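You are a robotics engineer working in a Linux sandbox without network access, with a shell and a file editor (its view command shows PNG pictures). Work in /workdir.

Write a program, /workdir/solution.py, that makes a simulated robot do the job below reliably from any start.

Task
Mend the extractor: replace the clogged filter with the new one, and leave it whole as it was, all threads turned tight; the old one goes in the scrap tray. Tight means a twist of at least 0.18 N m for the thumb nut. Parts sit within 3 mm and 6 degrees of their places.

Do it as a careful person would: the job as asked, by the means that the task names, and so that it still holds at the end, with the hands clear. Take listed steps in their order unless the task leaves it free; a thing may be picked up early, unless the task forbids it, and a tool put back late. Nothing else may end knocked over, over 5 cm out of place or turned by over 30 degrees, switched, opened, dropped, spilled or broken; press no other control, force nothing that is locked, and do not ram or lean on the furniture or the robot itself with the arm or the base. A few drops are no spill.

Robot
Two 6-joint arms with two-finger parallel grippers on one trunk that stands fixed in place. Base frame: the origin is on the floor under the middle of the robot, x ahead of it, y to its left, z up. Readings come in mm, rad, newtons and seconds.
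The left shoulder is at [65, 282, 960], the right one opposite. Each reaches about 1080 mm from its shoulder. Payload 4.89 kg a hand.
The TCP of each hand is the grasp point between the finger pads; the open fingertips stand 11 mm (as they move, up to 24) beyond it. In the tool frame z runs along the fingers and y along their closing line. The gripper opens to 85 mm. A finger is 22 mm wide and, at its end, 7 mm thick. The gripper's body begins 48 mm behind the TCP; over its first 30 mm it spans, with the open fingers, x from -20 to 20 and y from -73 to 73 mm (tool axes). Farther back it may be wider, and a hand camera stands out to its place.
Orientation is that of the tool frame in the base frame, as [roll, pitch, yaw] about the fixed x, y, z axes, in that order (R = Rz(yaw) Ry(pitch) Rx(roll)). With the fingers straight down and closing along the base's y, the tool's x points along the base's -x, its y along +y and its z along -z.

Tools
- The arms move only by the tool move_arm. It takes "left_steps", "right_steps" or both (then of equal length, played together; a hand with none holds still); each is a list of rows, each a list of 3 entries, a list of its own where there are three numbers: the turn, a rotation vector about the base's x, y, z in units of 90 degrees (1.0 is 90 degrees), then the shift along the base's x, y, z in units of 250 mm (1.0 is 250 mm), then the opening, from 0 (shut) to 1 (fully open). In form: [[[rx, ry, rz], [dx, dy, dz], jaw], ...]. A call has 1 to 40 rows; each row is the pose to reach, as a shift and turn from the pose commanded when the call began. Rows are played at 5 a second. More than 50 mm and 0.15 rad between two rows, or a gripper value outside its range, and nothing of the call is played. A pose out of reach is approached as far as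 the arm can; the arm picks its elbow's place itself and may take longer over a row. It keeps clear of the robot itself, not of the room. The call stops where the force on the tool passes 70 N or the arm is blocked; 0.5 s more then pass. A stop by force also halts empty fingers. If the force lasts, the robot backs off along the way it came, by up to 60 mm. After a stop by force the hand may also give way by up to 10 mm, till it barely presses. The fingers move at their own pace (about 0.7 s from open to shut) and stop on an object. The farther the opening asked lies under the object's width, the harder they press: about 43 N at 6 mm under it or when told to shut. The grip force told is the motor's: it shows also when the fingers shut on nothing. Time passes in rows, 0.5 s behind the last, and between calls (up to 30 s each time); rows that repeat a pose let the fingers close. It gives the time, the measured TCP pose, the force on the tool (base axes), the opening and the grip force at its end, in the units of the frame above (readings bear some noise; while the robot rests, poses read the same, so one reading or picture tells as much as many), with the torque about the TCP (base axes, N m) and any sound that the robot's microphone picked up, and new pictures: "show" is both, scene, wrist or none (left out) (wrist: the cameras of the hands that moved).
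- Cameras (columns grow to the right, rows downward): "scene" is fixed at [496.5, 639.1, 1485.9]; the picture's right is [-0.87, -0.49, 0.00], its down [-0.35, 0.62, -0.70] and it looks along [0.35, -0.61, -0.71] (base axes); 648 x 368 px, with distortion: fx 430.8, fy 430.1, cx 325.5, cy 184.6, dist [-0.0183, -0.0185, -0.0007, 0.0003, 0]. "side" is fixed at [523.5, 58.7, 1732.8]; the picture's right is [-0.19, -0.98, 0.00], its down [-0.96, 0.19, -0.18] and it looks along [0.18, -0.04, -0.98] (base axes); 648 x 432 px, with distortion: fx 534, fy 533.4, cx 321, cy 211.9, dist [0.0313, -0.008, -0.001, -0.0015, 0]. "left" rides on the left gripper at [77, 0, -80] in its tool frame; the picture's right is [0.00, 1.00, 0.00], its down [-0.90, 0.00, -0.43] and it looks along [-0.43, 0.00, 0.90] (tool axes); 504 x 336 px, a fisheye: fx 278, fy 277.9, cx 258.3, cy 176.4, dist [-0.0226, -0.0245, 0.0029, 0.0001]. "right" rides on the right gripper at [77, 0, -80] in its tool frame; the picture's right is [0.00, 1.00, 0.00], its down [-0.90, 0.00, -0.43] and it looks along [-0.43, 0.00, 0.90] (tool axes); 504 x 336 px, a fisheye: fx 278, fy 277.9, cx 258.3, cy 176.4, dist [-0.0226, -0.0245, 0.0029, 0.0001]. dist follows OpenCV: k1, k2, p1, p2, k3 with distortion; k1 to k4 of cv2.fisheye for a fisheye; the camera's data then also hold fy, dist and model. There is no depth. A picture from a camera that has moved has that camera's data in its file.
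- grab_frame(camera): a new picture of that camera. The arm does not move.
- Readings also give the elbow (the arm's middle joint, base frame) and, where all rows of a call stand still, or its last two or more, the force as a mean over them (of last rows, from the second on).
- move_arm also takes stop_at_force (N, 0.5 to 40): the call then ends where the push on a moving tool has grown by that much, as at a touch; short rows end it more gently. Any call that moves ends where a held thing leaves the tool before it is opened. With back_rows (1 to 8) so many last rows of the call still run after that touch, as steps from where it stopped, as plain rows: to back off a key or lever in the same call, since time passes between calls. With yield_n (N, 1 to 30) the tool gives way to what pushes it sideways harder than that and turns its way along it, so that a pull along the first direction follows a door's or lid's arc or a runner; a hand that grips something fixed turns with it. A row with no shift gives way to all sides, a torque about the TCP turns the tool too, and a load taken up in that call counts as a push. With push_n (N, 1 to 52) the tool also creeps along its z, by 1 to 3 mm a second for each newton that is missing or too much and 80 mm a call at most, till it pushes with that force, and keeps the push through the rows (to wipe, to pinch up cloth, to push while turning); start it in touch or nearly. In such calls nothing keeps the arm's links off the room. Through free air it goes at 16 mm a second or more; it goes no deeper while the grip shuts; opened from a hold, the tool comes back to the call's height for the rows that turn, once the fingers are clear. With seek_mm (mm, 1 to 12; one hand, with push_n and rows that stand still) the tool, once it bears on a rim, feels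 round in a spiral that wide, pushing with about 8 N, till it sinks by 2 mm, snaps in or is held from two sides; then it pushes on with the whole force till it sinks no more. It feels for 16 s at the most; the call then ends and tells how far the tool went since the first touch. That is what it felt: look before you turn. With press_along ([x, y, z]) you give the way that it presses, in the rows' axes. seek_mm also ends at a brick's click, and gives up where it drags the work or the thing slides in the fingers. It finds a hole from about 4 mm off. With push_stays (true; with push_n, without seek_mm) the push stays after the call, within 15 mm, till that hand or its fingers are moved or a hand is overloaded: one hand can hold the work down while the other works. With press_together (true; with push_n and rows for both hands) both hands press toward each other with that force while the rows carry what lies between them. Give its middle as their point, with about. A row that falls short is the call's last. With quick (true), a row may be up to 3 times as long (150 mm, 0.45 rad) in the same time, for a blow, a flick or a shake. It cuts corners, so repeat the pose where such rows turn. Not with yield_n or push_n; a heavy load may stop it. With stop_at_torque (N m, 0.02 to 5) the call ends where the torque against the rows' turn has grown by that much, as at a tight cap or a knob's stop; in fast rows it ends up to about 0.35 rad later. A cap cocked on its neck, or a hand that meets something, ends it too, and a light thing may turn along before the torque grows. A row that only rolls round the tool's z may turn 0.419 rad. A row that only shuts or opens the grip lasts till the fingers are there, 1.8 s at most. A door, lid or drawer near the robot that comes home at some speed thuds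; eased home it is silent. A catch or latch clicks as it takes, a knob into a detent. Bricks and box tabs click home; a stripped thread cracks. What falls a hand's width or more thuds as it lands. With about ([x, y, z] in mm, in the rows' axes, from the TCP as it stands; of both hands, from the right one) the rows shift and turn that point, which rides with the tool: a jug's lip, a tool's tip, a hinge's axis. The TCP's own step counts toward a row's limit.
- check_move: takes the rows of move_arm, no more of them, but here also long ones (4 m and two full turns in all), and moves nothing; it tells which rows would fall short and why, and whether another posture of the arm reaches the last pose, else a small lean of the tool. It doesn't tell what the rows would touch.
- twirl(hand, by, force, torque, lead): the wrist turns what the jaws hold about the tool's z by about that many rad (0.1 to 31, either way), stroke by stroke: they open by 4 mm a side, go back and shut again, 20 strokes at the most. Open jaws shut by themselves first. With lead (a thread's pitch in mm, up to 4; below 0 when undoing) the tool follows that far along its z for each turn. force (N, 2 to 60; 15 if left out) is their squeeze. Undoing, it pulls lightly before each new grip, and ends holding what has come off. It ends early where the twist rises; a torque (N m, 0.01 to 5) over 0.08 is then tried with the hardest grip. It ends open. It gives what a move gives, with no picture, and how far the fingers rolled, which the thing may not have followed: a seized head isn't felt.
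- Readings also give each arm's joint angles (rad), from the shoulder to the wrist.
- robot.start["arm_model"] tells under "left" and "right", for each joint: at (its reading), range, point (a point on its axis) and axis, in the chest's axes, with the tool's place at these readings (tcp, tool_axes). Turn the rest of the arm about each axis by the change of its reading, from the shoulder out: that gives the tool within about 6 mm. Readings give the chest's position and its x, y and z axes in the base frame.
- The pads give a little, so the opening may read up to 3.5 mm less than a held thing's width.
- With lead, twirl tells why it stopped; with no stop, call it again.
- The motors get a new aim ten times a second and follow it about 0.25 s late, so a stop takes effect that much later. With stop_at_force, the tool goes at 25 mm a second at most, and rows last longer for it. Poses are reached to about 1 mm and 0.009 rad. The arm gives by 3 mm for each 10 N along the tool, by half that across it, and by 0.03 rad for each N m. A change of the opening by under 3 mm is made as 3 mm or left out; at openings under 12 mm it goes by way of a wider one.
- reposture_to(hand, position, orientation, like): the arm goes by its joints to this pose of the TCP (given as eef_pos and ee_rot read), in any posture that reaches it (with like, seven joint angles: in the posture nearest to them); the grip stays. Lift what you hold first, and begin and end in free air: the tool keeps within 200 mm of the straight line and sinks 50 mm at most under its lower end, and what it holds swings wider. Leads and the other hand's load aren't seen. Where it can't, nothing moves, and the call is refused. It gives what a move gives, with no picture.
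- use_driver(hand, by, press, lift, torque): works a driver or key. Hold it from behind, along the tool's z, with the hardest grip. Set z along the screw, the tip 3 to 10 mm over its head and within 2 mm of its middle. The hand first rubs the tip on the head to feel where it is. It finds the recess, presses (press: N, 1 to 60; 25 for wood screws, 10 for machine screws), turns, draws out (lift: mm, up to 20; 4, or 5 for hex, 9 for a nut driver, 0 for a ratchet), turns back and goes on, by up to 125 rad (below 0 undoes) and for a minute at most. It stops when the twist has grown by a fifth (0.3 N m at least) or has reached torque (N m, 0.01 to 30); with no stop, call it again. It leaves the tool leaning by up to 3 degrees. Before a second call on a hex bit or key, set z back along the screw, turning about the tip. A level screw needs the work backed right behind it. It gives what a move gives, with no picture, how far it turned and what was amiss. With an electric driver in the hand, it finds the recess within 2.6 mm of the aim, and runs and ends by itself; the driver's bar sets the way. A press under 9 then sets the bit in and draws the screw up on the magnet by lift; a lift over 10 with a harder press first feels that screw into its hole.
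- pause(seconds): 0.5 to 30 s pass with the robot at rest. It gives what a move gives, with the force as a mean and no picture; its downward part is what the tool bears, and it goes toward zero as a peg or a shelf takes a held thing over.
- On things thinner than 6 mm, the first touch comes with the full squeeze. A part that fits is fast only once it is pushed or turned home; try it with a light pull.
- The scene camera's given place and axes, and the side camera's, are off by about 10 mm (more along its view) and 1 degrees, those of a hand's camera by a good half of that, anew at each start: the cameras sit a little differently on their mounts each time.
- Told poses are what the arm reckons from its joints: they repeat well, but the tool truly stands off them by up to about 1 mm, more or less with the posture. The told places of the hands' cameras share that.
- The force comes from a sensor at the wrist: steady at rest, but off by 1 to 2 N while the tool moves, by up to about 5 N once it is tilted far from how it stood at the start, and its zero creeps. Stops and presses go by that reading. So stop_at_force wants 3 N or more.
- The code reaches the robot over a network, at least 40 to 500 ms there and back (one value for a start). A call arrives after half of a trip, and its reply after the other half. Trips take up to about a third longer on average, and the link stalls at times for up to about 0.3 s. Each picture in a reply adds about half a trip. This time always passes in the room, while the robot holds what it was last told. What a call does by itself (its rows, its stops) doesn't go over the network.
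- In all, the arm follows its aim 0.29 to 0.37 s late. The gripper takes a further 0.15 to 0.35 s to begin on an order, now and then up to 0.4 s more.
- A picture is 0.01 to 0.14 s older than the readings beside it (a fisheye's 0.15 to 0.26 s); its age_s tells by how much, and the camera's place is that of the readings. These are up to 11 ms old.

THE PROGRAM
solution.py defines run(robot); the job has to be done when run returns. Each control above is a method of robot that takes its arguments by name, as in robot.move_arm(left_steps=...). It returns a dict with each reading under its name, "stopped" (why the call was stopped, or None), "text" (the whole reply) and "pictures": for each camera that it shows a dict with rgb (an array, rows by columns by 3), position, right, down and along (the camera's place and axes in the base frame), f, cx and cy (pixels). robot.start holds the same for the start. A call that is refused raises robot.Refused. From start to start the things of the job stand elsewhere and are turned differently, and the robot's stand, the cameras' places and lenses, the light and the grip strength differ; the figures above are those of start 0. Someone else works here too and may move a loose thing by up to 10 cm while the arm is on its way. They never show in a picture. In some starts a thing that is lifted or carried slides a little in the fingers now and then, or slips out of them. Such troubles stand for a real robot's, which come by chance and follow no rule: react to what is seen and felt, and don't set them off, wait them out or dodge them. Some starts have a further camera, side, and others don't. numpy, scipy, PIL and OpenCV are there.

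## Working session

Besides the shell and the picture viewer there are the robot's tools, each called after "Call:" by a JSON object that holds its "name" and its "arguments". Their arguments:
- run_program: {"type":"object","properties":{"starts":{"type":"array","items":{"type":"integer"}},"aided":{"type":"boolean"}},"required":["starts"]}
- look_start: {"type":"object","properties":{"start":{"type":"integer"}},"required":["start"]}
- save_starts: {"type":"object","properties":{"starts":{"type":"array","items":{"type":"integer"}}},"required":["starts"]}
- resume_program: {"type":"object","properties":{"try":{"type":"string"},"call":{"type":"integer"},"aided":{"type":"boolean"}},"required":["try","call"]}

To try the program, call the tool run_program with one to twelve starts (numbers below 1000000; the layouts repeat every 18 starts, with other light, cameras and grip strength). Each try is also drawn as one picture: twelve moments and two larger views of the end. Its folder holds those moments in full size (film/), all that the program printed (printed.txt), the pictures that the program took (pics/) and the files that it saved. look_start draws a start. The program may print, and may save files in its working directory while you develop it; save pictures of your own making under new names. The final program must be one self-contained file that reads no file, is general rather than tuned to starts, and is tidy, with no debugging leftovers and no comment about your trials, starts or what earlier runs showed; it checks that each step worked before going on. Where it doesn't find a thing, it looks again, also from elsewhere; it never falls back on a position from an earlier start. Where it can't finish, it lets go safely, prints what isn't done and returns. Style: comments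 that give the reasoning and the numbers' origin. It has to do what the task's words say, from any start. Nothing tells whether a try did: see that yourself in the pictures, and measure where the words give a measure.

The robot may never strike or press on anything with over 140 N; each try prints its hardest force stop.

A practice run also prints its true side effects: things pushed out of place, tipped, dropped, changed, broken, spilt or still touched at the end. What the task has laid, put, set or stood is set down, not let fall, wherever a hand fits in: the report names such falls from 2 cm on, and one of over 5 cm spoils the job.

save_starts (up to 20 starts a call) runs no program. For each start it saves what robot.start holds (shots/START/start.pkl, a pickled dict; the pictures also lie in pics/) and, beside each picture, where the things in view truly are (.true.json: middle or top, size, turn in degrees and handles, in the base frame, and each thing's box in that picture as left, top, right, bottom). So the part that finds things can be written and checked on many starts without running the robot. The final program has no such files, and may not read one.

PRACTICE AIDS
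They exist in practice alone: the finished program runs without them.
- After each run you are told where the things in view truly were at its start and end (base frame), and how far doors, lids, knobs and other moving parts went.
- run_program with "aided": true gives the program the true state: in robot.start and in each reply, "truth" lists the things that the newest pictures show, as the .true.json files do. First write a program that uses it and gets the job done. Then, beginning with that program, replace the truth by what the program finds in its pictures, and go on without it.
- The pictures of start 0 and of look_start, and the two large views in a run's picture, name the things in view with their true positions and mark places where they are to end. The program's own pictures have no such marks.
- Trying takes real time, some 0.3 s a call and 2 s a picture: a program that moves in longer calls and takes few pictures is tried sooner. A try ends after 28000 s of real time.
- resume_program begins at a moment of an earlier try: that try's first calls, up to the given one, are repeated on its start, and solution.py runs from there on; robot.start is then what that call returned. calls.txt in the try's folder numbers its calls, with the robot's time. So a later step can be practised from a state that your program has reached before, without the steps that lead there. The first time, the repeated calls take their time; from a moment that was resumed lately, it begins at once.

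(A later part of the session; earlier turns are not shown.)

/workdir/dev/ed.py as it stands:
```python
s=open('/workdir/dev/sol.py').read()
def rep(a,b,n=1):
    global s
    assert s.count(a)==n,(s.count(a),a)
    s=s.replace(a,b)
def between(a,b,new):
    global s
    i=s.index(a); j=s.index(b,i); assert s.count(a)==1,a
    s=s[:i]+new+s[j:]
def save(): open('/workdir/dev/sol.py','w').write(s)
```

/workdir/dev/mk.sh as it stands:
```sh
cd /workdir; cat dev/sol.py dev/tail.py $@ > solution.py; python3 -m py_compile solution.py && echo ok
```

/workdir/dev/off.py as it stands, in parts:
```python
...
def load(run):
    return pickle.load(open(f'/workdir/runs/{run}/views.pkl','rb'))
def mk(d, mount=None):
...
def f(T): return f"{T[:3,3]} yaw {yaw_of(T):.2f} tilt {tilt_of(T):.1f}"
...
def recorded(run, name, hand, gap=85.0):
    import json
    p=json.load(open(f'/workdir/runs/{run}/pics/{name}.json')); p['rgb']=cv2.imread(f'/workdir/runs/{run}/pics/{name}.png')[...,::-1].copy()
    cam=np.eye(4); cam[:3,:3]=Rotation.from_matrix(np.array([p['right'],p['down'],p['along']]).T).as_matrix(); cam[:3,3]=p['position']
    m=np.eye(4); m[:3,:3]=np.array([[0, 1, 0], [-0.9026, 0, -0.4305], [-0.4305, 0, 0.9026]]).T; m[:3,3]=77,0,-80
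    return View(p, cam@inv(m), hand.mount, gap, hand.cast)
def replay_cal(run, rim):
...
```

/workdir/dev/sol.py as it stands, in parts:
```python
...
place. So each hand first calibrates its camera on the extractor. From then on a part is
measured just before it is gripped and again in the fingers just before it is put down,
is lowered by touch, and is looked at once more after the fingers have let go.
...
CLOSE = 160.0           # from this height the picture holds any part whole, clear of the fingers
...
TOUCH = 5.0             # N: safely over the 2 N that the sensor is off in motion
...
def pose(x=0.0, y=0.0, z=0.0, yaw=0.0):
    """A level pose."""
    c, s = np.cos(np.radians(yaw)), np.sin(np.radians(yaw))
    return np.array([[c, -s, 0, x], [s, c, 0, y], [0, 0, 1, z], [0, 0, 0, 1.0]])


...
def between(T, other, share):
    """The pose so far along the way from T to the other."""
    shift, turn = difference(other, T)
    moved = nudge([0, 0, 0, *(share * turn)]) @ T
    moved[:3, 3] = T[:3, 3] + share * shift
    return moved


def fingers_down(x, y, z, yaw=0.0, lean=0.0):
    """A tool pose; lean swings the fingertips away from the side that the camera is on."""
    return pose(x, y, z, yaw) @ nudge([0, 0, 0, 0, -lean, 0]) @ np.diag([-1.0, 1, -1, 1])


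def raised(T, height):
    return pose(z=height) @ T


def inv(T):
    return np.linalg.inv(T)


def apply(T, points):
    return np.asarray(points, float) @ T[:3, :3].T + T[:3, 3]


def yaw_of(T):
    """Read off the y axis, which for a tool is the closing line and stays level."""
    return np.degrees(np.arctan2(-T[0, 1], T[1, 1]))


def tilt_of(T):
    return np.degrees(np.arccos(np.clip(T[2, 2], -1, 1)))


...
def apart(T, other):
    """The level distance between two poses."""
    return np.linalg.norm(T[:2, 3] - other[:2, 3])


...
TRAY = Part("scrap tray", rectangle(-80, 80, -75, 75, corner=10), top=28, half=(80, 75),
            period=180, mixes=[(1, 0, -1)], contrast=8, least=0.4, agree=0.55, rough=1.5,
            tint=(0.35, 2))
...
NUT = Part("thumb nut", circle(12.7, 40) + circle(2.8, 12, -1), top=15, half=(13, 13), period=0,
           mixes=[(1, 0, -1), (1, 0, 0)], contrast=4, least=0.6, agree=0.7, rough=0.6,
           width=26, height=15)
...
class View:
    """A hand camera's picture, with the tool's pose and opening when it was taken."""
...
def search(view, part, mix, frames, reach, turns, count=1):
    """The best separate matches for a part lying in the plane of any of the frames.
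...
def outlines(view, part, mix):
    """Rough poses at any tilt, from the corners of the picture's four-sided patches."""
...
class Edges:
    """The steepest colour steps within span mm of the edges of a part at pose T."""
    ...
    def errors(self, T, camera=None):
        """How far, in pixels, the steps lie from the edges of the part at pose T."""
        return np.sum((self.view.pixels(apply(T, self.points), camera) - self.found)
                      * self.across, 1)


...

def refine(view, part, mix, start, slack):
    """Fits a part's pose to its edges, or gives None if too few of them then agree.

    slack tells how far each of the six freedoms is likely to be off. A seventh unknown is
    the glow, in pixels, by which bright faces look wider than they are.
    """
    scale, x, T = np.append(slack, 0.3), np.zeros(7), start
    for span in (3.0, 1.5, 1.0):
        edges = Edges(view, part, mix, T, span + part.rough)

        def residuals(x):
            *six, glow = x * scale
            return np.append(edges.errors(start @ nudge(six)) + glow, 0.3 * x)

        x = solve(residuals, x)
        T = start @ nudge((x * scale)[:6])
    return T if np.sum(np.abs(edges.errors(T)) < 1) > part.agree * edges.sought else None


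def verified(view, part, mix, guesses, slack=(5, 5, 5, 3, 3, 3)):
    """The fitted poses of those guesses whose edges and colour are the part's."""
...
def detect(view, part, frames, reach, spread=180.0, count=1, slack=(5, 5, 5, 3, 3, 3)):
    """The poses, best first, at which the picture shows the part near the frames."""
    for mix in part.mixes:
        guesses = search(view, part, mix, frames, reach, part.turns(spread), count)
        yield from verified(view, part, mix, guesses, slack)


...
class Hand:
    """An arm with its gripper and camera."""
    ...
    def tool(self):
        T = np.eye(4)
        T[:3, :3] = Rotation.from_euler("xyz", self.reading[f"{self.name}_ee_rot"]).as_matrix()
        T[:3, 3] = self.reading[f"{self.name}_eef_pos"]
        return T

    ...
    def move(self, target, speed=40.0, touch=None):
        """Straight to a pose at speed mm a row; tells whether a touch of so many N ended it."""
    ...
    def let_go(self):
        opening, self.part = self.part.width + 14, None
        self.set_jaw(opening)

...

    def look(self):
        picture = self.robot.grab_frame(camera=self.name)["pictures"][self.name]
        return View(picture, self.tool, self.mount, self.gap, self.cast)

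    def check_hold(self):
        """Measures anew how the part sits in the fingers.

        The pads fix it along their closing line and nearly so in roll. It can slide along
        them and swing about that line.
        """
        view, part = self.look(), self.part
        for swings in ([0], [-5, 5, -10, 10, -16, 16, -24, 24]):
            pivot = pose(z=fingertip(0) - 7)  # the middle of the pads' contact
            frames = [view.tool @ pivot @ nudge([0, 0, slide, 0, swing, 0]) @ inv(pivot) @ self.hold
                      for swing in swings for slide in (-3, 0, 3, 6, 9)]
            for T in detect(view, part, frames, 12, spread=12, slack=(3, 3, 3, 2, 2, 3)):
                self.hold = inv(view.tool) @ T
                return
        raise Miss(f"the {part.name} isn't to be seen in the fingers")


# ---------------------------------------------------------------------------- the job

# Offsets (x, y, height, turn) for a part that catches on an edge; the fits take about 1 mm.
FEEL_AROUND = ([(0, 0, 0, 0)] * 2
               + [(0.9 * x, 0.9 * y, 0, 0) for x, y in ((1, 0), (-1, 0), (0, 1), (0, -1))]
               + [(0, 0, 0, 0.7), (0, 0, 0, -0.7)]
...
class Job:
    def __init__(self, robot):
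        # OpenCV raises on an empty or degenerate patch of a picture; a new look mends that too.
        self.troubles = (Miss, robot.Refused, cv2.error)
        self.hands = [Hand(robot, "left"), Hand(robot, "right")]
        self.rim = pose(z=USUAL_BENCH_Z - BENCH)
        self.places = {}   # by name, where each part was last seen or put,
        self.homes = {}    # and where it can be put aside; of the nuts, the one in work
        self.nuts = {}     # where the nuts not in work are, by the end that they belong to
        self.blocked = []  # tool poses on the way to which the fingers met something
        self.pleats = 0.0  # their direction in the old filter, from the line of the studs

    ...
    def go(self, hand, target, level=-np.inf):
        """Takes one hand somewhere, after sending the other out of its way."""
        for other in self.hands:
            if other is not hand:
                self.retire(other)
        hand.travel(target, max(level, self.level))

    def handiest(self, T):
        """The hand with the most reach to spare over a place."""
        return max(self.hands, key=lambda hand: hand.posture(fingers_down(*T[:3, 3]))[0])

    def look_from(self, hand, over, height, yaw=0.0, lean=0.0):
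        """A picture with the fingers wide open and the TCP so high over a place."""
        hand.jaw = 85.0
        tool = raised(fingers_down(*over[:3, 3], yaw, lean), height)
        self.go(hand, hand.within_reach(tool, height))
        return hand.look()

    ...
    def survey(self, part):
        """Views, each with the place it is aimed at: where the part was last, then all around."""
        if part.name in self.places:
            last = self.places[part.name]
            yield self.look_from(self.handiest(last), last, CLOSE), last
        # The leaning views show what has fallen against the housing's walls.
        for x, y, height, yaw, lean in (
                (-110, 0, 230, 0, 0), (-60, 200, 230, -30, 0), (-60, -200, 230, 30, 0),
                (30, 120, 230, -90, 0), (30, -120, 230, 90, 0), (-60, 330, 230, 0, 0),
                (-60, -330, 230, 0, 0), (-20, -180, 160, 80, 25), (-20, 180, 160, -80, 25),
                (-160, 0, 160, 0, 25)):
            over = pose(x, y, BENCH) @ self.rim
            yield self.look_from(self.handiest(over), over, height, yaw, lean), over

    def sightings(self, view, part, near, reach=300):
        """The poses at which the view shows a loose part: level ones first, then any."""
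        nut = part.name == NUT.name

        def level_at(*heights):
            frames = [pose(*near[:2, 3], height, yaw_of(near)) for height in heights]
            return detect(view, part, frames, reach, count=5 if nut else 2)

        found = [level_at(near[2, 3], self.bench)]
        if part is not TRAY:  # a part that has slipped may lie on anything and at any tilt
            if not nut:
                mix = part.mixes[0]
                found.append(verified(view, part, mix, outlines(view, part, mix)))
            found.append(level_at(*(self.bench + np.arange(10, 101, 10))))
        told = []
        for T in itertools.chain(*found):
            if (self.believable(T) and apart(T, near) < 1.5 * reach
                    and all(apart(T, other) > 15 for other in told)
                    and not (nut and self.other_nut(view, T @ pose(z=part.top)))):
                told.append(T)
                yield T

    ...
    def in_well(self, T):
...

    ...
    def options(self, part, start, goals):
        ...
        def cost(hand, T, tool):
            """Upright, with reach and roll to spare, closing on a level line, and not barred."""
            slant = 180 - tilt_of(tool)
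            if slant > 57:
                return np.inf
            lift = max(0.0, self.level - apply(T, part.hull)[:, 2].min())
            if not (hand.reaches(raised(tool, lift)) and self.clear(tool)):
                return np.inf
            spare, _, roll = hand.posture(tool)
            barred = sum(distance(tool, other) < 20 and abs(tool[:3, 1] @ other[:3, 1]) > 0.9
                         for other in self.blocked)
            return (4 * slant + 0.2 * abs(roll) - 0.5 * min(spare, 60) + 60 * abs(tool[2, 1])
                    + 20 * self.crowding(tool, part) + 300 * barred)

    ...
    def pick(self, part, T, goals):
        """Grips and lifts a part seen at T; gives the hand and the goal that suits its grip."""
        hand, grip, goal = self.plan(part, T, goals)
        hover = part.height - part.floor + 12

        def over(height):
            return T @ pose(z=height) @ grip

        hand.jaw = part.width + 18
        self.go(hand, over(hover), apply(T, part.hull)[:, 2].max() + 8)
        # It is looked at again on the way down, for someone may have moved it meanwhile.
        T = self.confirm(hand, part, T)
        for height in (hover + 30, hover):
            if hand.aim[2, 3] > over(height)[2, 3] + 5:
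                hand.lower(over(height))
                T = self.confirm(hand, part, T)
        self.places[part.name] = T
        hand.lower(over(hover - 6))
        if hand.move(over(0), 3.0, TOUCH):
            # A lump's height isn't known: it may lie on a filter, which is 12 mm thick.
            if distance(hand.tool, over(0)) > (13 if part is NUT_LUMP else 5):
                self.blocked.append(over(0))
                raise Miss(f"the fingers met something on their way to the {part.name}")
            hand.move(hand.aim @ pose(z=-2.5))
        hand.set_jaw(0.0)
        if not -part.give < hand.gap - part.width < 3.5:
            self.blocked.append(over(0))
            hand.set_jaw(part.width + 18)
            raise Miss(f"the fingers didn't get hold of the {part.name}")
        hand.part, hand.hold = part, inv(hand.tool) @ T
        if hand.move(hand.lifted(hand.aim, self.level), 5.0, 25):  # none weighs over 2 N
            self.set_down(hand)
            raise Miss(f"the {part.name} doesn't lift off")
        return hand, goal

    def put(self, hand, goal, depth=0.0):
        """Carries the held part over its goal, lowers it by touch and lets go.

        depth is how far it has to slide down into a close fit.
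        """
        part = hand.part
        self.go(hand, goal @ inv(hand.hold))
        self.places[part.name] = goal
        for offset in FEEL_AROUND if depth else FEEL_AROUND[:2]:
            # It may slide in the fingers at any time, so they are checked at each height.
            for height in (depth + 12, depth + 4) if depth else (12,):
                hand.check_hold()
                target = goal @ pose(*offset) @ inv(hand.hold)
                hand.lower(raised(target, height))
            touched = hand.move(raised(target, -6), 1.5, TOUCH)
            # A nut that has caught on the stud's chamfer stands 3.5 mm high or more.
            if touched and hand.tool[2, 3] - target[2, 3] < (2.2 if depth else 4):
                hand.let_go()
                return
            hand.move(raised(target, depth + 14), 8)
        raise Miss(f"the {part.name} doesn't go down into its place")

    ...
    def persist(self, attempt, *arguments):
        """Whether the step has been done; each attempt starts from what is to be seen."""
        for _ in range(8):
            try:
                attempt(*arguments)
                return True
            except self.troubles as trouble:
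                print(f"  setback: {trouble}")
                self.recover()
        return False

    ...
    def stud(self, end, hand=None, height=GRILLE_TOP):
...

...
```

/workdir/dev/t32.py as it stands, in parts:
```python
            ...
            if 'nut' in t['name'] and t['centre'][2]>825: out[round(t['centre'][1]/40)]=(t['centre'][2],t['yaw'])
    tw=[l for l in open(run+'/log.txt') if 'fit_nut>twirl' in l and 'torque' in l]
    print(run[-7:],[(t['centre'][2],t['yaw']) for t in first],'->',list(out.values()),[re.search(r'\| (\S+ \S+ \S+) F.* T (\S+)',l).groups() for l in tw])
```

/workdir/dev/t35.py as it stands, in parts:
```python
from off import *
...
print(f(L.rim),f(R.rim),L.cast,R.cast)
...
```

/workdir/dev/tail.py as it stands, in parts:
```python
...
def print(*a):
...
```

```bash
cd /workdir/dev && cat > t37.py <<'EOF'
from off import *
import os
run=sys.argv[1]; ex,ey=float(sys.argv[2]),float(sys.argv[3]); lo,hi=int(sys.argv[4]),int(sys.argv[5])
j=replay_cal(run,pose(ex,ey,819.8,90)); H={h.name:h for h in j.hands}
for h in j.hands: print(h.name,f(h.rim),h.mount[:3,3])
for n in sorted(os.listdir(f'../runs/{run}/pics')):
    if not n.endswith('png') or not lo<=int(n[:3])<=hi: continue
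    h=H[n[4:-4]]; v=recorded(run,n[:-4],h,25.6)
    h.look=lambda: v; h.part=NUT; h.hold=inv(v.tool)@pose(*apply(v.tool,[0,0,25.5]))
    try:
        h.check_hold(); T=v.tool@h.hold; 
        s=min((j.stud(e,h) for e in (1,-1)),key=lambda s:apart(s,T))
        out=f'hold {h.hold[:3,3]} tilt {180-tilt_of(h.hold):.1f} | nut-stud {T[:3,3]-s[:3,3]} axis {np.degrees(T[:2,2])}'
    except Miss: out=''
    print(n[:-4],v.tool[:3,3].round(1),f'yaw {yaw_of(v.tool):.0f} lean {180-tilt_of(v.tool):.1f}',out)
EOF
python3 t37.py 022_start2012 857 130 240 420
```

```text
left [856.62 129.74 819.8 ] yaw 90.43 tilt 0.0 [ 78.43   4.93 -86.69]
right [857.94 131.2  819.8 ] yaw 89.95 tilt 0.0 [ 74.75  -1.68 -76.97]
245_left [856.6 195.4 875. ] yaw 1 lean 0.3 hold [ 0.19 -1.07 25.13] tilt 0.9 | nut-stud [ 0.4  -0.99 26.09] axis [-0.34  1.04]
247_left [856.8 195.7 872.5] yaw 1 lean 1.0 hold [-0.06 -1.11 25.37] tilt 1.1 | nut-stud [ 0.81 -0.23 23.34] axis [-0.49  0.1 ]
253_left [856.1 195.8 887.6] yaw 0 lean 0.3 
264_left [856.9 195.5 887.8] yaw -0 lean 0.3 hold [ 0.52 -0.86 62.43] tilt 0.4 | nut-stud [ 0.01 -0.4   1.53] axis [-0.25 -0.37]
266_left [857.   64.7 888.1] yaw -0 lean 0.4 
268_left [856.8  63.8 887.8] yaw 60 lean 0.2 
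270_left [722.4 106.5 899.7] yaw 0 lean 0.3 
272_left [722.3 106.3 873.8] yaw 0 lean 0.3 
275_left [721.9 106.  800.3] yaw -15 lean 0.3 hold [ 0.15  0.12 58.99] tilt 0.7 | nut-stud [-135.6    41.89  -82.48] axis [ 0.07 -0.66]
278_left [721.6 106.4 873.9] yaw -15 lean 0.3 
281_left [722.2 106.5 821.9] yaw -15 lean 0.3 
283_left [722.4 105.8 792.4] yaw -15 lean 0.3 hold [ 0.16 -0.06 51.42] tilt 0.4 | nut-stud [-134.91   41.51  -82.86] axis [-0.4   0.07]
289_left [857.6  64.  874.5] yaw -14 lean 0.5 hold [ 2.12 -0.88 23.18] tilt 0.7 | nut-stud [-1.6  -0.49 27.49] axis [0.38 0.04]
291_left [859.   64.8 871.5] yaw -14 lean 0.9 hold [ 2.19 -0.94 23.13] tilt 1.1 | nut-stud [-0.22  0.44 24.54] axis [ 0.47 -0.23]
295_left [858.9  63.8 873.4] yaw -14 lean 0.9 hold [ 1.96 -0.94 23.33] tilt 0.9 | nut-stud [-0.3  -0.53 26.22] axis [ 0.75 -0.41]
297_left [859.   63.7 871. ] yaw -14 lean 0.9 hold [ 2.2  -0.92 23.12] tilt 1.1 | nut-stud [-0.41 -0.54 24.04] axis [ 0.95 -0.51]
301_left [859.7  64.5 873.4] yaw -14 lean 1.3 hold [ 1.66 -0.98 23.67] tilt 0.9 | nut-stud [ 1.03  0.16 25.91] axis [ 0.03 -0.54]
303_left [860.6  64.1 871. ] yaw -14 lean 1.5 hold [ 1.67 -0.96 23.66] tilt 0.9 | nut-stud [ 2.13 -0.29 23.48] axis [-0.42 -0.44]
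307_left [859.3  63.7 872.2] yaw -14 lean 1.1 hold [ 2.4  -0.88 22.93] tilt 1.2 | nut-stud [ 0.   -0.62 25.42] axis [ 0.26 -0.39]
309_left [858.4  64.1 871.1] yaw -14 lean 1.1 hold [ 2.36 -0.9  22.98] tilt 1.3 | nut-stud [-0.83 -0.22 24.29] axis [ 0.32 -0.27]
313_left [858.8  63.7 873.3] yaw -14 lean 1.4 hold [ 2.46 -0.95 22.9 ] tilt 1.6 | nut-stud [-0.41 -0.76 26.5 ] axis [0.15 0.05]
315_left [859.4  64.9 870.6] yaw -14 lean 1.5 hold [ 2.45 -0.91 22.89] tilt 1.4 | nut-stud [ 0.23  0.48 23.81] axis [ 0.01 -0.08]
319_left [860.   65.2 873. ] yaw -14 lean 1.0 hold [ 2.39 -0.93 22.95] tilt 1.4 | nut-stud [ 0.71  0.86 26.25] axis [ 0.52 -0.2 ]
321_left [860.2  62.7 870.9] yaw -14 lean 1.1 hold [ 2.21 -0.9  23.11] tilt 1.1 | nut-stud [ 1.08 -1.64 23.99] axis [ 0.2  -0.27]
325_left [860.3  63.1 873.1] yaw -14 lean 1.4 hold [ 2.3  -0.89 23.1 ] tilt 1.6 | nut-stud [ 1.27 -1.3  26.12] axis [ 0.26 -0.44]
327_left [859.7  64.6 871.9] yaw -13 lean 1.4 hold [ 1.49 -0.98 23.89] tilt 1.2 | nut-stud [ 1.43 -0.12 24.15] axis [-0.14  0.  ]
331_left [858.8  64.  873.2] yaw -13 lean 1.7 hold [ 1.31 -0.98 24.05] tilt 1.0 | nut-stud [ 0.8  -0.6  25.35] axis [-0.46 -0.51]
333_left [858.8  64.3 870.9] yaw -14 lean 1.4 hold [ 2.22 -0.88 23.11] tilt 1.4 | nut-stud [-0.18 -0.14 23.95] axis [ 0.12 -0.49]
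337_left [860.1  63.6 872.6] yaw -14 lean 1.2 hold [ 2.29 -0.87 23.07] tilt 1.5 | nut-stud [ 1.04 -0.96 25.72] axis [ 0.34 -0.07]
339_left [860.7  65.4 871.3] yaw -14 lean 1.8 hold [ 1.58 -0.88 23.77] tilt 1.0 | nut-stud [ 2.57  0.63 23.73] axis [-0.79  0.12]
344_left [859.8  65.8 872.9] yaw -14 lean 1.3 hold [ 2.7  -0.79 22.67] tilt 1.9 | nut-stud [ 0.43  1.45 26.41] axis [ 0.51 -0.54]
346_left [860.1  63.1 870.4] yaw -14 lean 1.3 hold [ 2.16 -0.88 23.19] tilt 1.5 | nut-stud [ 1.18 -1.51 23.33] axis [ 0.18 -0.04]
350_left [860.1  63.2 872.5] yaw -14 lean 1.3 hold [ 1.49 -0.91 23.87] tilt 1.1 | nut-stud [ 1.9  -1.63 24.82] axis [-0.19  0.02]
352_left [857.6  65.1 871.5] yaw -14 lean 1.3 hold [ 2.39 -0.8  22.94] tilt 1.6 | nut-stud [-1.48  0.64 24.74] axis [ 0.15 -0.55]
356_left [857.8  65.9 873. ] yaw -13 lean 1.2 hold [ 2.87 -0.55 22.57] tilt 2.8 | nut-stud [-1.72  1.75 26.56] axis [ 0.63 -2.07]
358_left [858.1  63.9 872. ] yaw -13 lean 1.8 hold [ 2.99 -0.56 22.47] tilt 2.9 | nut-stud [-1.51 -0.59 25.7 ] axis [ 0.7  -0.94]
367_left [857.1  63.7 888.2] yaw 0 lean 0.5 
369_left [857.1  63.8 887.8] yaw 60 lean 0.3 
371_left [722.5 107.  902.7] yaw -0 lean 0.2 
373_left [724.8 106.1 873.7] yaw -0 lean 0.3 
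376_left [724.5 105.9 800.8] yaw -15 lean 0.3 hold [ 0.51 -0.2  59.3 ] tilt 0.9 | nut-stud [-133.27   41.58  -82.34] axis [ 0.16 -0.89]
379_left [723.9 106.1 873.6] yaw -15 lean 0.3 
381_left [724.1 106.1 822.7] yaw -15 lean 0.3 
383_left [724.8 105.5 792.5] yaw -15 lean 0.3 hold [ 0.8   0.04 51.62] tilt 0.5 | nut-stud [-133.15   41.53  -82.91] axis [ 0.12 -0.52]
390_left [857.4  64.3 875.5] yaw -14 lean 0.4 hold [ 0.8  -0.93 24.35] tilt 0.4 | nut-stud [-0.61 -0.63 27.33] axis [0.08 0.1 ]
392_left [858.6  64.7 872.1] yaw -15 lean 0.4 hold [ 0.71 -0.95 24.45] tilt 0.4 | nut-stud [ 0.7  -0.25 23.84] axis [0.08 0.13]
396_left [859.1  64.9 874.8] yaw -14 lean 0.8 hold [ 1.1  -0.91 24.09] tilt 0.7 | nut-stud [ 0.95  0.04 26.88] axis [-0.03 -0.01]
398_left [858.3  63.9 872.5] yaw -14 lean 1.3 hold [ 1.61 -0.85 23.56] tilt 1.0 | nut-stud [-0.08 -0.91 25.08] axis [-0.24 -0.03]
402_left [859.4  64.3 873.9] yaw -15 lean 0.8 hold [ 0.75 -0.94 24.39] tilt 0.3 | nut-stud [ 1.64 -0.69 25.72] axis [-0.38  0.14]
404_left [859.5  64.4 871.7] yaw -14 lean 0.8 hold [ 0.82 -0.88 24.32] tilt 0.3 | nut-stud [ 1.68 -0.51 23.58] axis [-0.42 -0.11]
408_left [858.6  65.3 873.4] yaw -14 lean 0.8 hold [ 0.53 -0.99 24.61] tilt 0.5 | nut-stud [ 0.97  0.03 25.04] axis [-0.04  0.78]
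410_left [857.6  64.5 871.7] yaw -14 lean 0.8 hold [ 0.53 -0.98 24.6 ] tilt 0.4 | nut-stud [ 0.04 -0.64 23.25] axis [-0.28  0.31]
416_left [857.3  64.4 887.6] yaw 0 lean 0.4 
```

```bash
cd /workdir/dev && cat > t38.py <<'EOF'
from off import *
import glob,os,re
rows=[]
for run in sorted(glob.glob('../runs/0*')):
    if not os.path.exists(run+'/views.pkl') or int(run[8:11])<12: continue
    try: V=pickle.load(open(run+'/views.pkl','rb'))
    except Exception: continue
    log=open(run+'/log.txt').read().split('\n'); hold={}; n=None
    for l in log:
        b=l[10:]
        if b.startswith('VIEW'): n=int(b.split()[1])
        if b.startswith('HOLD'): hold[n]=np.array(b[b.index('[')+1:b.index(']')].split(),float)
    for n,hm in hold.items():
        d=V[n]; 
        if d['hold'] is None: continue
        first=not (n-1 in hold)
        tr=[t for t in d['truth'] or [] if d['part'] in t['name'] and 'centre' in t]
        if not tr: continue
        t=min(tr,key=lambda t:np.linalg.norm(np.array(t['centre'])-d['tool'][:3,3]))
        ht=apply(inv(d['tool']),t['centre'])+[0,0,t['size'][2]/2]
        rows.append((run[8:],n,d['part'],first,d['hold'][:3,3],hm,ht,t['tilt'],180-tilt_of(d['tool'])))
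pickle.dump(rows,open('holds.pkl','wb'))
print(len(rows))
for r in rows:
    if r[3] and np.linalg.norm(r[6]-r[4])>2.6 and r[8]<3: print(r[0],r[1],r[2][-6:],'meas',(r[5]-r[4]).round(1),'true',(r[6]-r[4]).round(1),r[7])
N=[r for r in rows if 'nut' in r[2] and r[3] and np.linalg.norm(r[6]-r[4])<2.6]
for nm,k in (('expected',4),('measured',5)):
    e=np.array([r[k]-r[6] for r in N]); print(nm,len(N),e.mean(0),e.std(0),np.abs(e).max(0))
EOF
python3 t38.py
```

```text
623
014_start11 21 mb nut meas [-0.1 -0.2 -0.2] true [-0.6 -0.7  3.3] 1
014_start11 42 grille meas [ 0.   0.  -0.1] true [-0.  -0.5  2.9] 0
014_start11 98 mb nut meas [-0.   0.7 -0.5] true [-0.3 -0.   2.6] 1
014_start11 104 mb nut meas [1.1 0.1 0.5] true [ 0.6 -0.5  5. ] 0
014_start11 135 mb nut meas [ 0.2 -0.3 -1. ] true [ 1.3 -1.2 -3.9] 179
014_start11 154 mb nut meas [-0.1  0.7 -2. ] true [ 3.3  0.4 -6.6] 178
014_start16 45 mb nut meas [ 0.1 -0.1 -0.4] true [ 2.7  1.  -6.8] 180
014_start20 108 grille meas [-0.2  0.6  5.2] true [-0.   1.1  5.3] 0
014_start20 124 mb nut meas [ 0.7 -0.1 -1.3] true [ 1.7 -0.4 -5.2] 178
014_start23 31 mb nut meas [-2.7  0.3  3.8] true [-2.  -0.   4.3] 3
014_start25 36 mb nut meas [-1.2 -0.   0.9] true [-2.1 -0.   1.8] 2
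014_start26 33 mb nut meas [-1.4 -0.2  1.8] true [-2.1  0.5  3.8] 2
014_start28 92 grille meas [ 1.4  0.6 11.1] true [ 0.3  0.7 11. ] 4
014_start28 148 grille meas [-0.3  1.1  6. ] true [0.3 1.  6.4] 1
014_start9 46 mb nut meas [ 1.1 -0.5 -2. ] true [ 1.4 -1.3 -7.3] 179
014_start9 65 grille meas [ 0.1 -0.7  6.2] true [-0.4 -0.7  5.5] 0
017_start12 17 mb nut meas [-0.9  0.3  2.6] true [ 0.4 -0.2  3.1] 1
018_start36 71 filter meas [ 0.3 -0.1  4.6] true [ 0.1 -0.3  5. ] 1
018_start37 42 filter meas [-0.1  0.3  5. ] true [-0.5 -0.2  5.7] 0
018_start46 27 mb nut meas [0.2 0.4 3.8] true [ 0.2 -0.7  3.9] 1
expected 89 [-0.18  0.03 -0.27] [0.59 0.65 0.9 ] [1.48 1.5  2.5 ]
measured 89 [-0.46  0.01 -0.18] [0.57 0.64 0.71] [1.84 1.59 3.25]
```

```bash
cd /workdir && python3 - <<'EOF'
import glob,collections,re
C=collections.defaultdict(list)
for run in sorted(glob.glob('runs/018_*')):
    n=0
    for l in open(run+'/log.txt'):
        if re.search(r'>put [lr] ',l) and 'TOUCH' in l: n+=1
        if '## done' in l:
            k=l.split('done: ')[1].strip()
            if k.startswith('fit'): C[k].append(n)
            n=0
for k,v in C.items(): print(k,v)
EOF
sed -n '250,262p' runs/022_start2012/calls.txt | paste -sd';'
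cat > dev/seek.py <<'EOF'


def run(robot):
    class R:
        start = dict(robot.start); Refused = robot.Refused
        def __getattr__(s, n): return getattr(robot, n)
    R.start.setdefault("arm_model", {"right": {"point": [[65, -282, 0]]}, "left": {"point": [[65, 282, 0]]}})
    R.start.setdefault("chest position", [0, 0, 960])
    hand = Hand(R(), "left"); hand.jaw = 0.0
    np.set_printoptions(precision=2, suppress=True)
    def state():
        r = robot.grab_frame(camera="left")
        return [(t['centre'], t['tilt']) for t in r['truth'] if 'nut' in t['name'] and t['centre'][1] < 100]
    print(hand.tool[:3, 3], hand.gap, state())
    for dx, dy, push in ((0, 0, 5), (2, 0, 5), (-2, 0, 5), (0, 2, 5), (0, -2, 5), (-1.5, 1.5, 8), (2.5, -2, 3), (1, 0, 5), (-1, 0, 5), (0, 1, 5), (0, -1, 5)):
        hand.move(fingers_down(857 + dx, 64.5 + dy, 870, -14), 5)
        hand.move(fingers_down(857 + dx, 64.5 + dy, 866, -14), 5)
        hand.move(fingers_down(857 + dx, 64.5 + dy, 849, -14), 1.5, 5)
        print((dx, dy, push), 'touch', hand.tool[:3, 3], state())
        if hand.tool[2, 3] < 857: continue
        t0 = robot.pause(seconds=0.5)['time_s']
        r = robot.move_arm(left_steps=[[[0, 0, 0], [0, 0, 0], 0]] * 5, push_n=push, seek_mm=4)
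        hand.reading = r; hand.aim = hand.tool
        ex = [x for x in r['text'].split('\n') if not x.startswith(('left_','right_','time_s','chest','left joints','right joints'))]
        print('   seek', round(r['time_s'] - t0), 's', hand.tool[:3, 3], f'lean {180 - tilt_of(hand.tool):.1f}', r['left_force'], hand.gap, state(), ex)
EOF
cat dev/sol.py dev/seek.py > solution.py
```

```text
fit the new filter [1, 1, 1, 1, 1, 1, 1, 1, 1, 1, 1, 1]
fit the grille [1, 1, 1, 1, 1, 1, 1, 1, 1, 1, 1, 1]
fit and tighten the first thumb nut [1, 1, 1, 1, 1, 1, 1, 1, 1, 1, 1, 1]
fit and tighten the second thumb nut [3, 1, 1, 1, 1, 1, 1, 1, 1, 1, 1, 1]
250 1257.8 s move_arm;251 1259.5 s move_arm;252 1264.8 s move_arm;253 1266.9 s move_arm;254 1267.0 s grab_frame;255 1268.2 s move_arm;256 1268.3 s grab_frame;257 1269.8 s move_arm;258 1271.3 s move_arm;259 1272.7 s move_arm;260 1272.8 s grab_frame;261 1274.0 s move_arm;262 1274.1 s grab_frame
```

Call:
{"name": "resume_program", "arguments": {"try": "022_start2012", "call": 256, "aided": true}}

```text
start 2012: the program ran to its end; ended at 1403 s after 72 calls; force stops 0; side effects: fx nut1 is still touched; picture: runs/023_start2012/film.png
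truly, at the start (base frame, mm): new filter middle [751.0, 303.0, 753.0], turned 87.0 degrees; filter grille middle [857.0, 130.0, 832.0], turned -90.0 degrees; thumb nut middle [857.0, 196.0, 831.0], turned -90.0 degrees; thumb nut middle [857.0, 65.0, 831.0], turned -90.0 degrees; clogged filter middle [857.0, 130.0, 803.0], turned -90.0 degrees; scrap tray top [892.0, -95.0, 744.0], turned -90.0 degrees; scrap tray middle [892.0, -95.0, 754.0], turned -90.0 degrees
truly, at the end (base frame, mm): new filter middle [858.0, 131.0, 803.0], turned 90.0 degrees; filter grille middle [858.0, 130.0, 832.0], turned -90.0 degrees; thumb nut middle [857.0, 196.0, 831.0], turned 76.0 degrees; thumb nut middle [857.0, 64.0, 837.0], turned -1.0 degrees; clogged filter middle [891.0, -95.0, 757.0], turned -90.0 degrees; scrap tray top [892.0, -95.0, 744.0], turned -90.0 degrees; scrap tray middle [892.0, -95.0, 754.0], turned -90.0 degrees; extractor leaflet middle [1083.0, 105.0, 873.0], turned -90.0 degrees
topped in row 5 (left hand): it sank and bears again, or is held from two sides; the commanded pose is now the measured one']
(0, 2, 5) touch [856.6  67.2 861.1] [([856.0, 68.0, 843.0], 0)]
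   seek 5 s [857.3  63.9 855.1] lean 0.2 [1.1, -0.3, 1.0] 25.9 [([857.0, 65.0, 837.0], 0)] ['the left tool went since the first touch: [0.8, -3.2, -6.0]', 'stopped in row 5 (left hand): it sank and bears again, or is held from two sides; the commanded pose is now the measured one']
(0, -2, 5) touch [857.4  63.2 859.4] [([857.0, 64.0, 842.0], 0)]
   seek 5 s [857.4  63.8 855.1] lean 0.3 [0.3, 1.2, 0.9] 25.9 [([857.0, 64.0, 837.0], 0)] ['the left tool went since the first touch: [0.3, 1.0, -4.5]', 'stopped in row 5 (left hand): it sank and bears again, or is held from two sides; the commanded pose is now the measured one']
(-1.5, 1.5, 8) touch [856.2  65.8 860.7] [([856.0, 66.0, 843.0], 0)]
   seek 7 s [857.6  63.9 855.1] lean 0.5 [-0.1, 0.6, 1.3] 25.9 [([857.0, 65.0, 837.0], 0)] ['the left tool went since the first touch: [1.1, -1.3, -5.0]', 'stopped in row 5 (left hand): it sank and bears again, or is held from two sides; the commanded pose is now the measured one']
(2.5, -2, 3) touch [859.4  62.6 861.1] [([859.0, 63.0, 844.0], 0)]
   seek 5 s [857.6  63.9 854.8] lean 0.5 [0.8, 0.7, 1.0] 25.9 [([857.0, 64.0, 837.0], 0)] ['the left tool went since the first touch: [-1.9, 1.3, -6.0]', 'stopped in row 5 (left hand): it sank and bears again, or is held from two sides; the commanded pose is now the measured one']
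(1, 0, 5) touch [857.3  63.7 855.1] [([857.0, 65.0, 837.0], 0)]
(-1, 0, 5) touch [856.8  64.4 859.3] [([857.0, 65.0, 842.0], 0)]
   seek 15 s [856.6  64.1 855. ] lean 0.8 [0.7, -0.7, 1.0] 25.6 [([857.0, 64.0, 837.0], 0)] ['the left tool went since the first touch: [-0.2, 0.0, -0.2]', 'stopped in row 5 (left hand): it sank and bears again, or is held from two sides; the commanded pose is now the measured one']
(0, 1, 5) touch [856.9  64.7 859. ] [([858.0, 65.0, 842.0], 1)]
   seek 18 s [856.7  64.2 854.9] lean 0.5 [-4.5, 2.0, 4.6] 25.2 [([857.0, 64.0, 838.0], 0)] ['the left tool went since the first touch: [0.2, 0.0, -0.2]']
(0, -1, 5) touch [858.2  63.1 860.1] [([858.0, 64.0, 843.0], 1)]
   seek 5 s [856.5  64.1 855.3] lean 0.3 [-0.7, 0.6, 1.4] 25.2 [([857.0, 64.0, 837.0], 0)] ['the left tool went since the first touch: [-1.0, 1.1, -4.9]', 'stopped in row 5 (left hand): it sank and bears again, or is held from two sides; the commanded pose is now the measured one']
```

```bash
cd /workdir && cp dev/sol_v5.py solution.py
```

```text
(no output)
```

```bash
cd /workdir && cat > /tmp/e.py <<'EOF'
exec(open('/workdir/dev/ed.py').read())
# --- ranking of fits
rep('''def refine(view, part, mix, start, slack):
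''', '''def agreement(view, part, mix, T):
    """The share of a part's edges that the picture shows within a pixel of those at pose T."""
    edges = Edges(view, part, mix, T, 1.0 + part.rough)
    return np.sum(np.abs(edges.errors(T)) < 1) / edges.sought


def refine(view, part, mix, start, slack):
''')
rep("    return T if np.sum(np.abs(edges.errors(T)) < 1) > part.agree * edges.sought else None\n",
    "    return T if agreement(view, part, mix, T) > part.agree else None\n")
between('''        """The poses at which the view shows a loose part: level ones first, then any."""''',
        '''        told = []
''', '''        """The poses at which the view shows a loose part, the likeliest first."""
        nut, mix = part is NUT, part.mixes[0]

        def level_at(*heights):
            frames = [pose(*near[:2, 3], height, yaw_of(near)) for height in heights]
            return detect(view, part, frames, reach, count=5 if nut else 2)

        def best_first(*fits):
            """A pleat can pass for a filter's edge, while in the well a true one is hidden."""
            yield from sorted(itertools.chain(*fits), reverse=True, key=lambda T: (
                self.in_well(T), round(agreement(view, part, mix, T), 1)))

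        # A part that has slipped may lie at any tilt, and on anything.
        tilted = [] if nut or part is TRAY else outlines(view, part, mix)
        found = [best_first(level_at(near[2, 3], self.bench), verified(view, part, mix, tilted))]
        if part is not TRAY:
            found.append(best_first(level_at(*(self.bench + np.arange(10, 101, 10)))))
''')
# --- retries differ
rep("""        self.blocked = []  # tool poses on the way to which the fingers met something
""", """        self.failed = []   # the tool poses of grips that didn't work out
        self.glance = 0.0  # the tool's yaw for a first look, which differs with each attempt
""")
rep("for other in self.blocked)", "for other in self.failed)")
rep("            yield self.look_from(self.handiest(last), last, CLOSE), last\n",
    "            yield self.look_from(self.handiest(last), last, CLOSE, self.glance), last\n")
rep("""        for _ in range(8):
            try:
""", """        for glance in (0, 0, 30, -30, 60, -60, 15, -15):
            self.glance = glance
            try:
""")
rep("""        hand.jaw = part.width + 18
        self.go(hand, over(hover), apply(T, part.hull)[:, 2].max() + 8)
""", """        self.failed.append(over(0))  # until the fingers hold, so that a new attempt differs
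        hand.jaw = part.width + 18
        self.go(hand, over(hover), apply(T, part.hull)[:, 2].max() + 8)
""")
rep("""                self.blocked.append(over(0))
""", "")
rep("""            self.blocked.append(over(0))
""", "")
rep("""        hand.part, hand.hold = part, inv(hand.tool) @ T
        if hand.move(""", """        self.failed.pop()
        hand.part, hand.hold = part, inv(hand.tool) @ T
        if hand.move(""")
# --- the nut in the fingers and on its stud
rep("""                self.hold = inv(view.tool) @ T
                return
""", """                hold = inv(view.tool) @ T
                if part is NUT:
                    # It is too small to show its distance to better than 3 mm. As it slides
                    # only toward the fingertips, the line of sight tells that more exactly.
                    top, before = (apply(H, [0, 0, NUT.top]) for H in (hold, self.hold))
                    sight = top - self.mount[:3, 3]
                    hold[:3, 3] += sight * (before[0] - top[0]) / sight[0]
                self.hold = hold
                return
""")
rep('''    def look(self):
''', '''    def seek(self):
        """Feels round in a spiral; tells whether the held nut has then sunk onto its stud."""
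        rows = [[[0, 0, 0], [0, 0, 0], self.jaw / 85]] * 5
        self.reading = self.robot.move_arm(**{f"{self.name}_steps": rows}, push_n=TOUCH, seek_mm=4)
        self.aim = self.tool
        return "sank" in (self.reading["stopped"] or "")

    def look(self):
''')
rep("""            touched = hand.move(raised(target, -6), 1.5, TOUCH)
            # A nut that has caught on the stud's chamfer stands 3.5 mm high or more.
            if touched and hand.tool[2, 3] - target[2, 3] < (2.2 if depth else 4):
                hand.let_go()
                return
""", """            if hand.move(raised(target, -6), 1.5, TOUCH):
                # A nut that has caught on the stud's chamfer stands 3.5 mm high or more. The
                # wider parts aren't pushed round like it, as that would tip them in the fingers.
                down = hand.tool[2, 3] - target[2, 3] < (2.2 if depth else 4)
                if down or (depth and part is NUT and hand.seek()):
                    hand.let_go()
                    return
""")
save()
EOF
python3 /tmp/e.py; awk 'length>100{print FILENAME": "FNR": "length}' dev/sol.py; grep -n "blocked" dev/*.py | grep -v sol_v | head
cd dev; python3 t35.py | head -3; python3 t37.py 022_start2012 857 130 289 303
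cat > t39.py <<'EOF'
# first sighting, old against new, on recorded overview pictures with truth
import off, sol, sol_v5, glob, os, time, sys, pickle, numpy as np
from off import f
def job(m,rim):
    class R: pass
    r=R(); r.start=pickle.load(open('/workdir/shots/100/start.pkl','rb')); r.Refused=m.Miss
    j=m.Job(r); j.rim=rim; return j
tot={}; tm={}
for run in sorted(glob.glob(sys.argv[1])):
    V=pickle.load(open(run+'/views.pkl','rb')); rim=[d['rim'] for d in V if d['rim'] is not None][-1]
    by={}
    for l in open(run+'/log.txt'):
        b=l[10:].split()
        if b and b[0]=='DET' and b[2]=='find' and b[3] in ('grille','new','clogged'): by.setdefault(int(b[1]),b[3])
    for n,nm in by.items():
        d=V[n]; tr=[t for t in d['truth'] or [] if nm in t['name'] and 'centre' in t]
        if not tr: continue
        t=tr[0]; res=[]
        for m in (sol_v5,sol):
            part={'grille':m.GRILLE,'new':m.NEW_FILTER,'clogged':m.OLD_FILTER}[nm]
            v=m.View(d['pic'],d['tool'],d['mount'],d['gap'],d.get('cast',0.05)); j=job(m,rim)
            near=m.pose(*d['tool'][:2,3],t['centre'][2]-13 if t['tilt']<3 else 740,90)
            t0=time.time(); T=next(j.sightings(v,part,near),None); tm.setdefault(m.__name__,[]).append(time.time()-t0)
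            res.append(None if T is None else round(float(np.linalg.norm(m.apply(T,[0,0,t['size'][2]/2])-t['centre'])),1))
        k=tuple('none' if r is None else 'ok' if r<7 else 'BAD' for r in res); tot[k]=tot.get(k,0)+1
        if k!=('ok','ok'): print(run[8:],n,nm,t['centre'],t['tilt'],res,flush=True)
print(tot,{k:(round(np.mean(v),2),round(max(v),1)) for k,v in tm.items()})
EOF
(timeout 560 python3 t39.py '../runs/014_*' > /tmp/a.txt 2>&1 &  timeout 560 python3 t39.py '../runs/018_*' > /tmp/b.txt 2>&1; wait); cat /tmp/a.txt /tmp/b.txt
```

```text
dev/ed1.py:381:                         for other in self.blocked)
[806.31  29.73 819.8 ] yaw 90.03 tilt 0.0 [808.49  30.74 819.8 ] yaw 90.07 tilt 0.0 0.047959764 0.042480323
[806.94   0.2  816.42] yaw 1.62 tilt 30.0
[806.8    0.36 816.96] yaw 1.61 tilt 30.0
left [856.62 129.74 819.8 ] yaw 90.43 tilt 0.0 [ 78.43   4.93 -86.69]
right [857.94 131.2  819.8 ] yaw 89.95 tilt 0.0 [ 74.75  -1.68 -76.97]
289_left [857.6  64.  874.5] yaw -14 lean 0.5 hold [ 0.09 -1.03 25.7 ] tilt 0.7 | nut-stud [ 0.34 -1.13 24.98] axis [0.38 0.04]
291_left [859.   64.8 871.5] yaw -14 lean 0.9 hold [ 0.14 -1.09 25.68] tilt 1.1 | nut-stud [ 1.75 -0.19 22.  ] axis [ 0.47 -0.23]
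295_left [858.9  63.8 873.4] yaw -14 lean 0.9 hold [ 0.22 -1.07 25.5 ] tilt 0.9 | nut-stud [ 1.36 -1.06 24.04] axis [ 0.75 -0.41]
297_left [859.   63.7 871. ] yaw -14 lean 0.9 hold [ 0.27 -1.06 25.51] tilt 1.1 | nut-stud [ 1.42 -1.13 21.64] axis [ 0.95 -0.51]
301_left [859.7  64.5 873.4] yaw -14 lean 1.3 hold [ 0.04 -1.1  25.67] tilt 0.9 | nut-stud [ 2.59 -0.32 23.91] axis [ 0.03 -0.54]
303_left [860.6  64.1 871. ] yaw -14 lean 1.5 hold [-0.08 -1.09 25.83] tilt 0.9 | nut-stud [ 3.84 -0.8  21.34] axis [-0.42 -0.44]
Still running in the background as job /tmp/bash_jobs.1000/31c651cfd9c9 (pid 6978).
```

```bash
cd /workdir/dev; cat /tmp/a.txt /tmp/b.txt; echo ---; export OMP_NUM_THREADS=1 OPENBLAS_NUM_THREADS=1; time timeout 400 python3 t39.py '../runs/018_start36'
```

```text
014_start11 67 new [853.0, 79.0, 818.0] 16 [498.3, 498.3]
014_start19 91 grille [763.0, -10.0, 815.0] 71 [None, None]
018_start39 17 new [864.0, 281.0, 753.0] 0 [305.7, 305.7]
---
{('ok', 'ok'): 10} {'sol_v5': (np.float64(1.38), 2.0), 'sol': (np.float64(3.98), 8.2)}
real	0m54.454s
user	0m54.140s
sys	0m0.472s
```

```bash
cd /workdir && cp dev/sol.py dev/sol_v6.py && sh dev/mk.sh dev/drop.py
```

```text
ok
```

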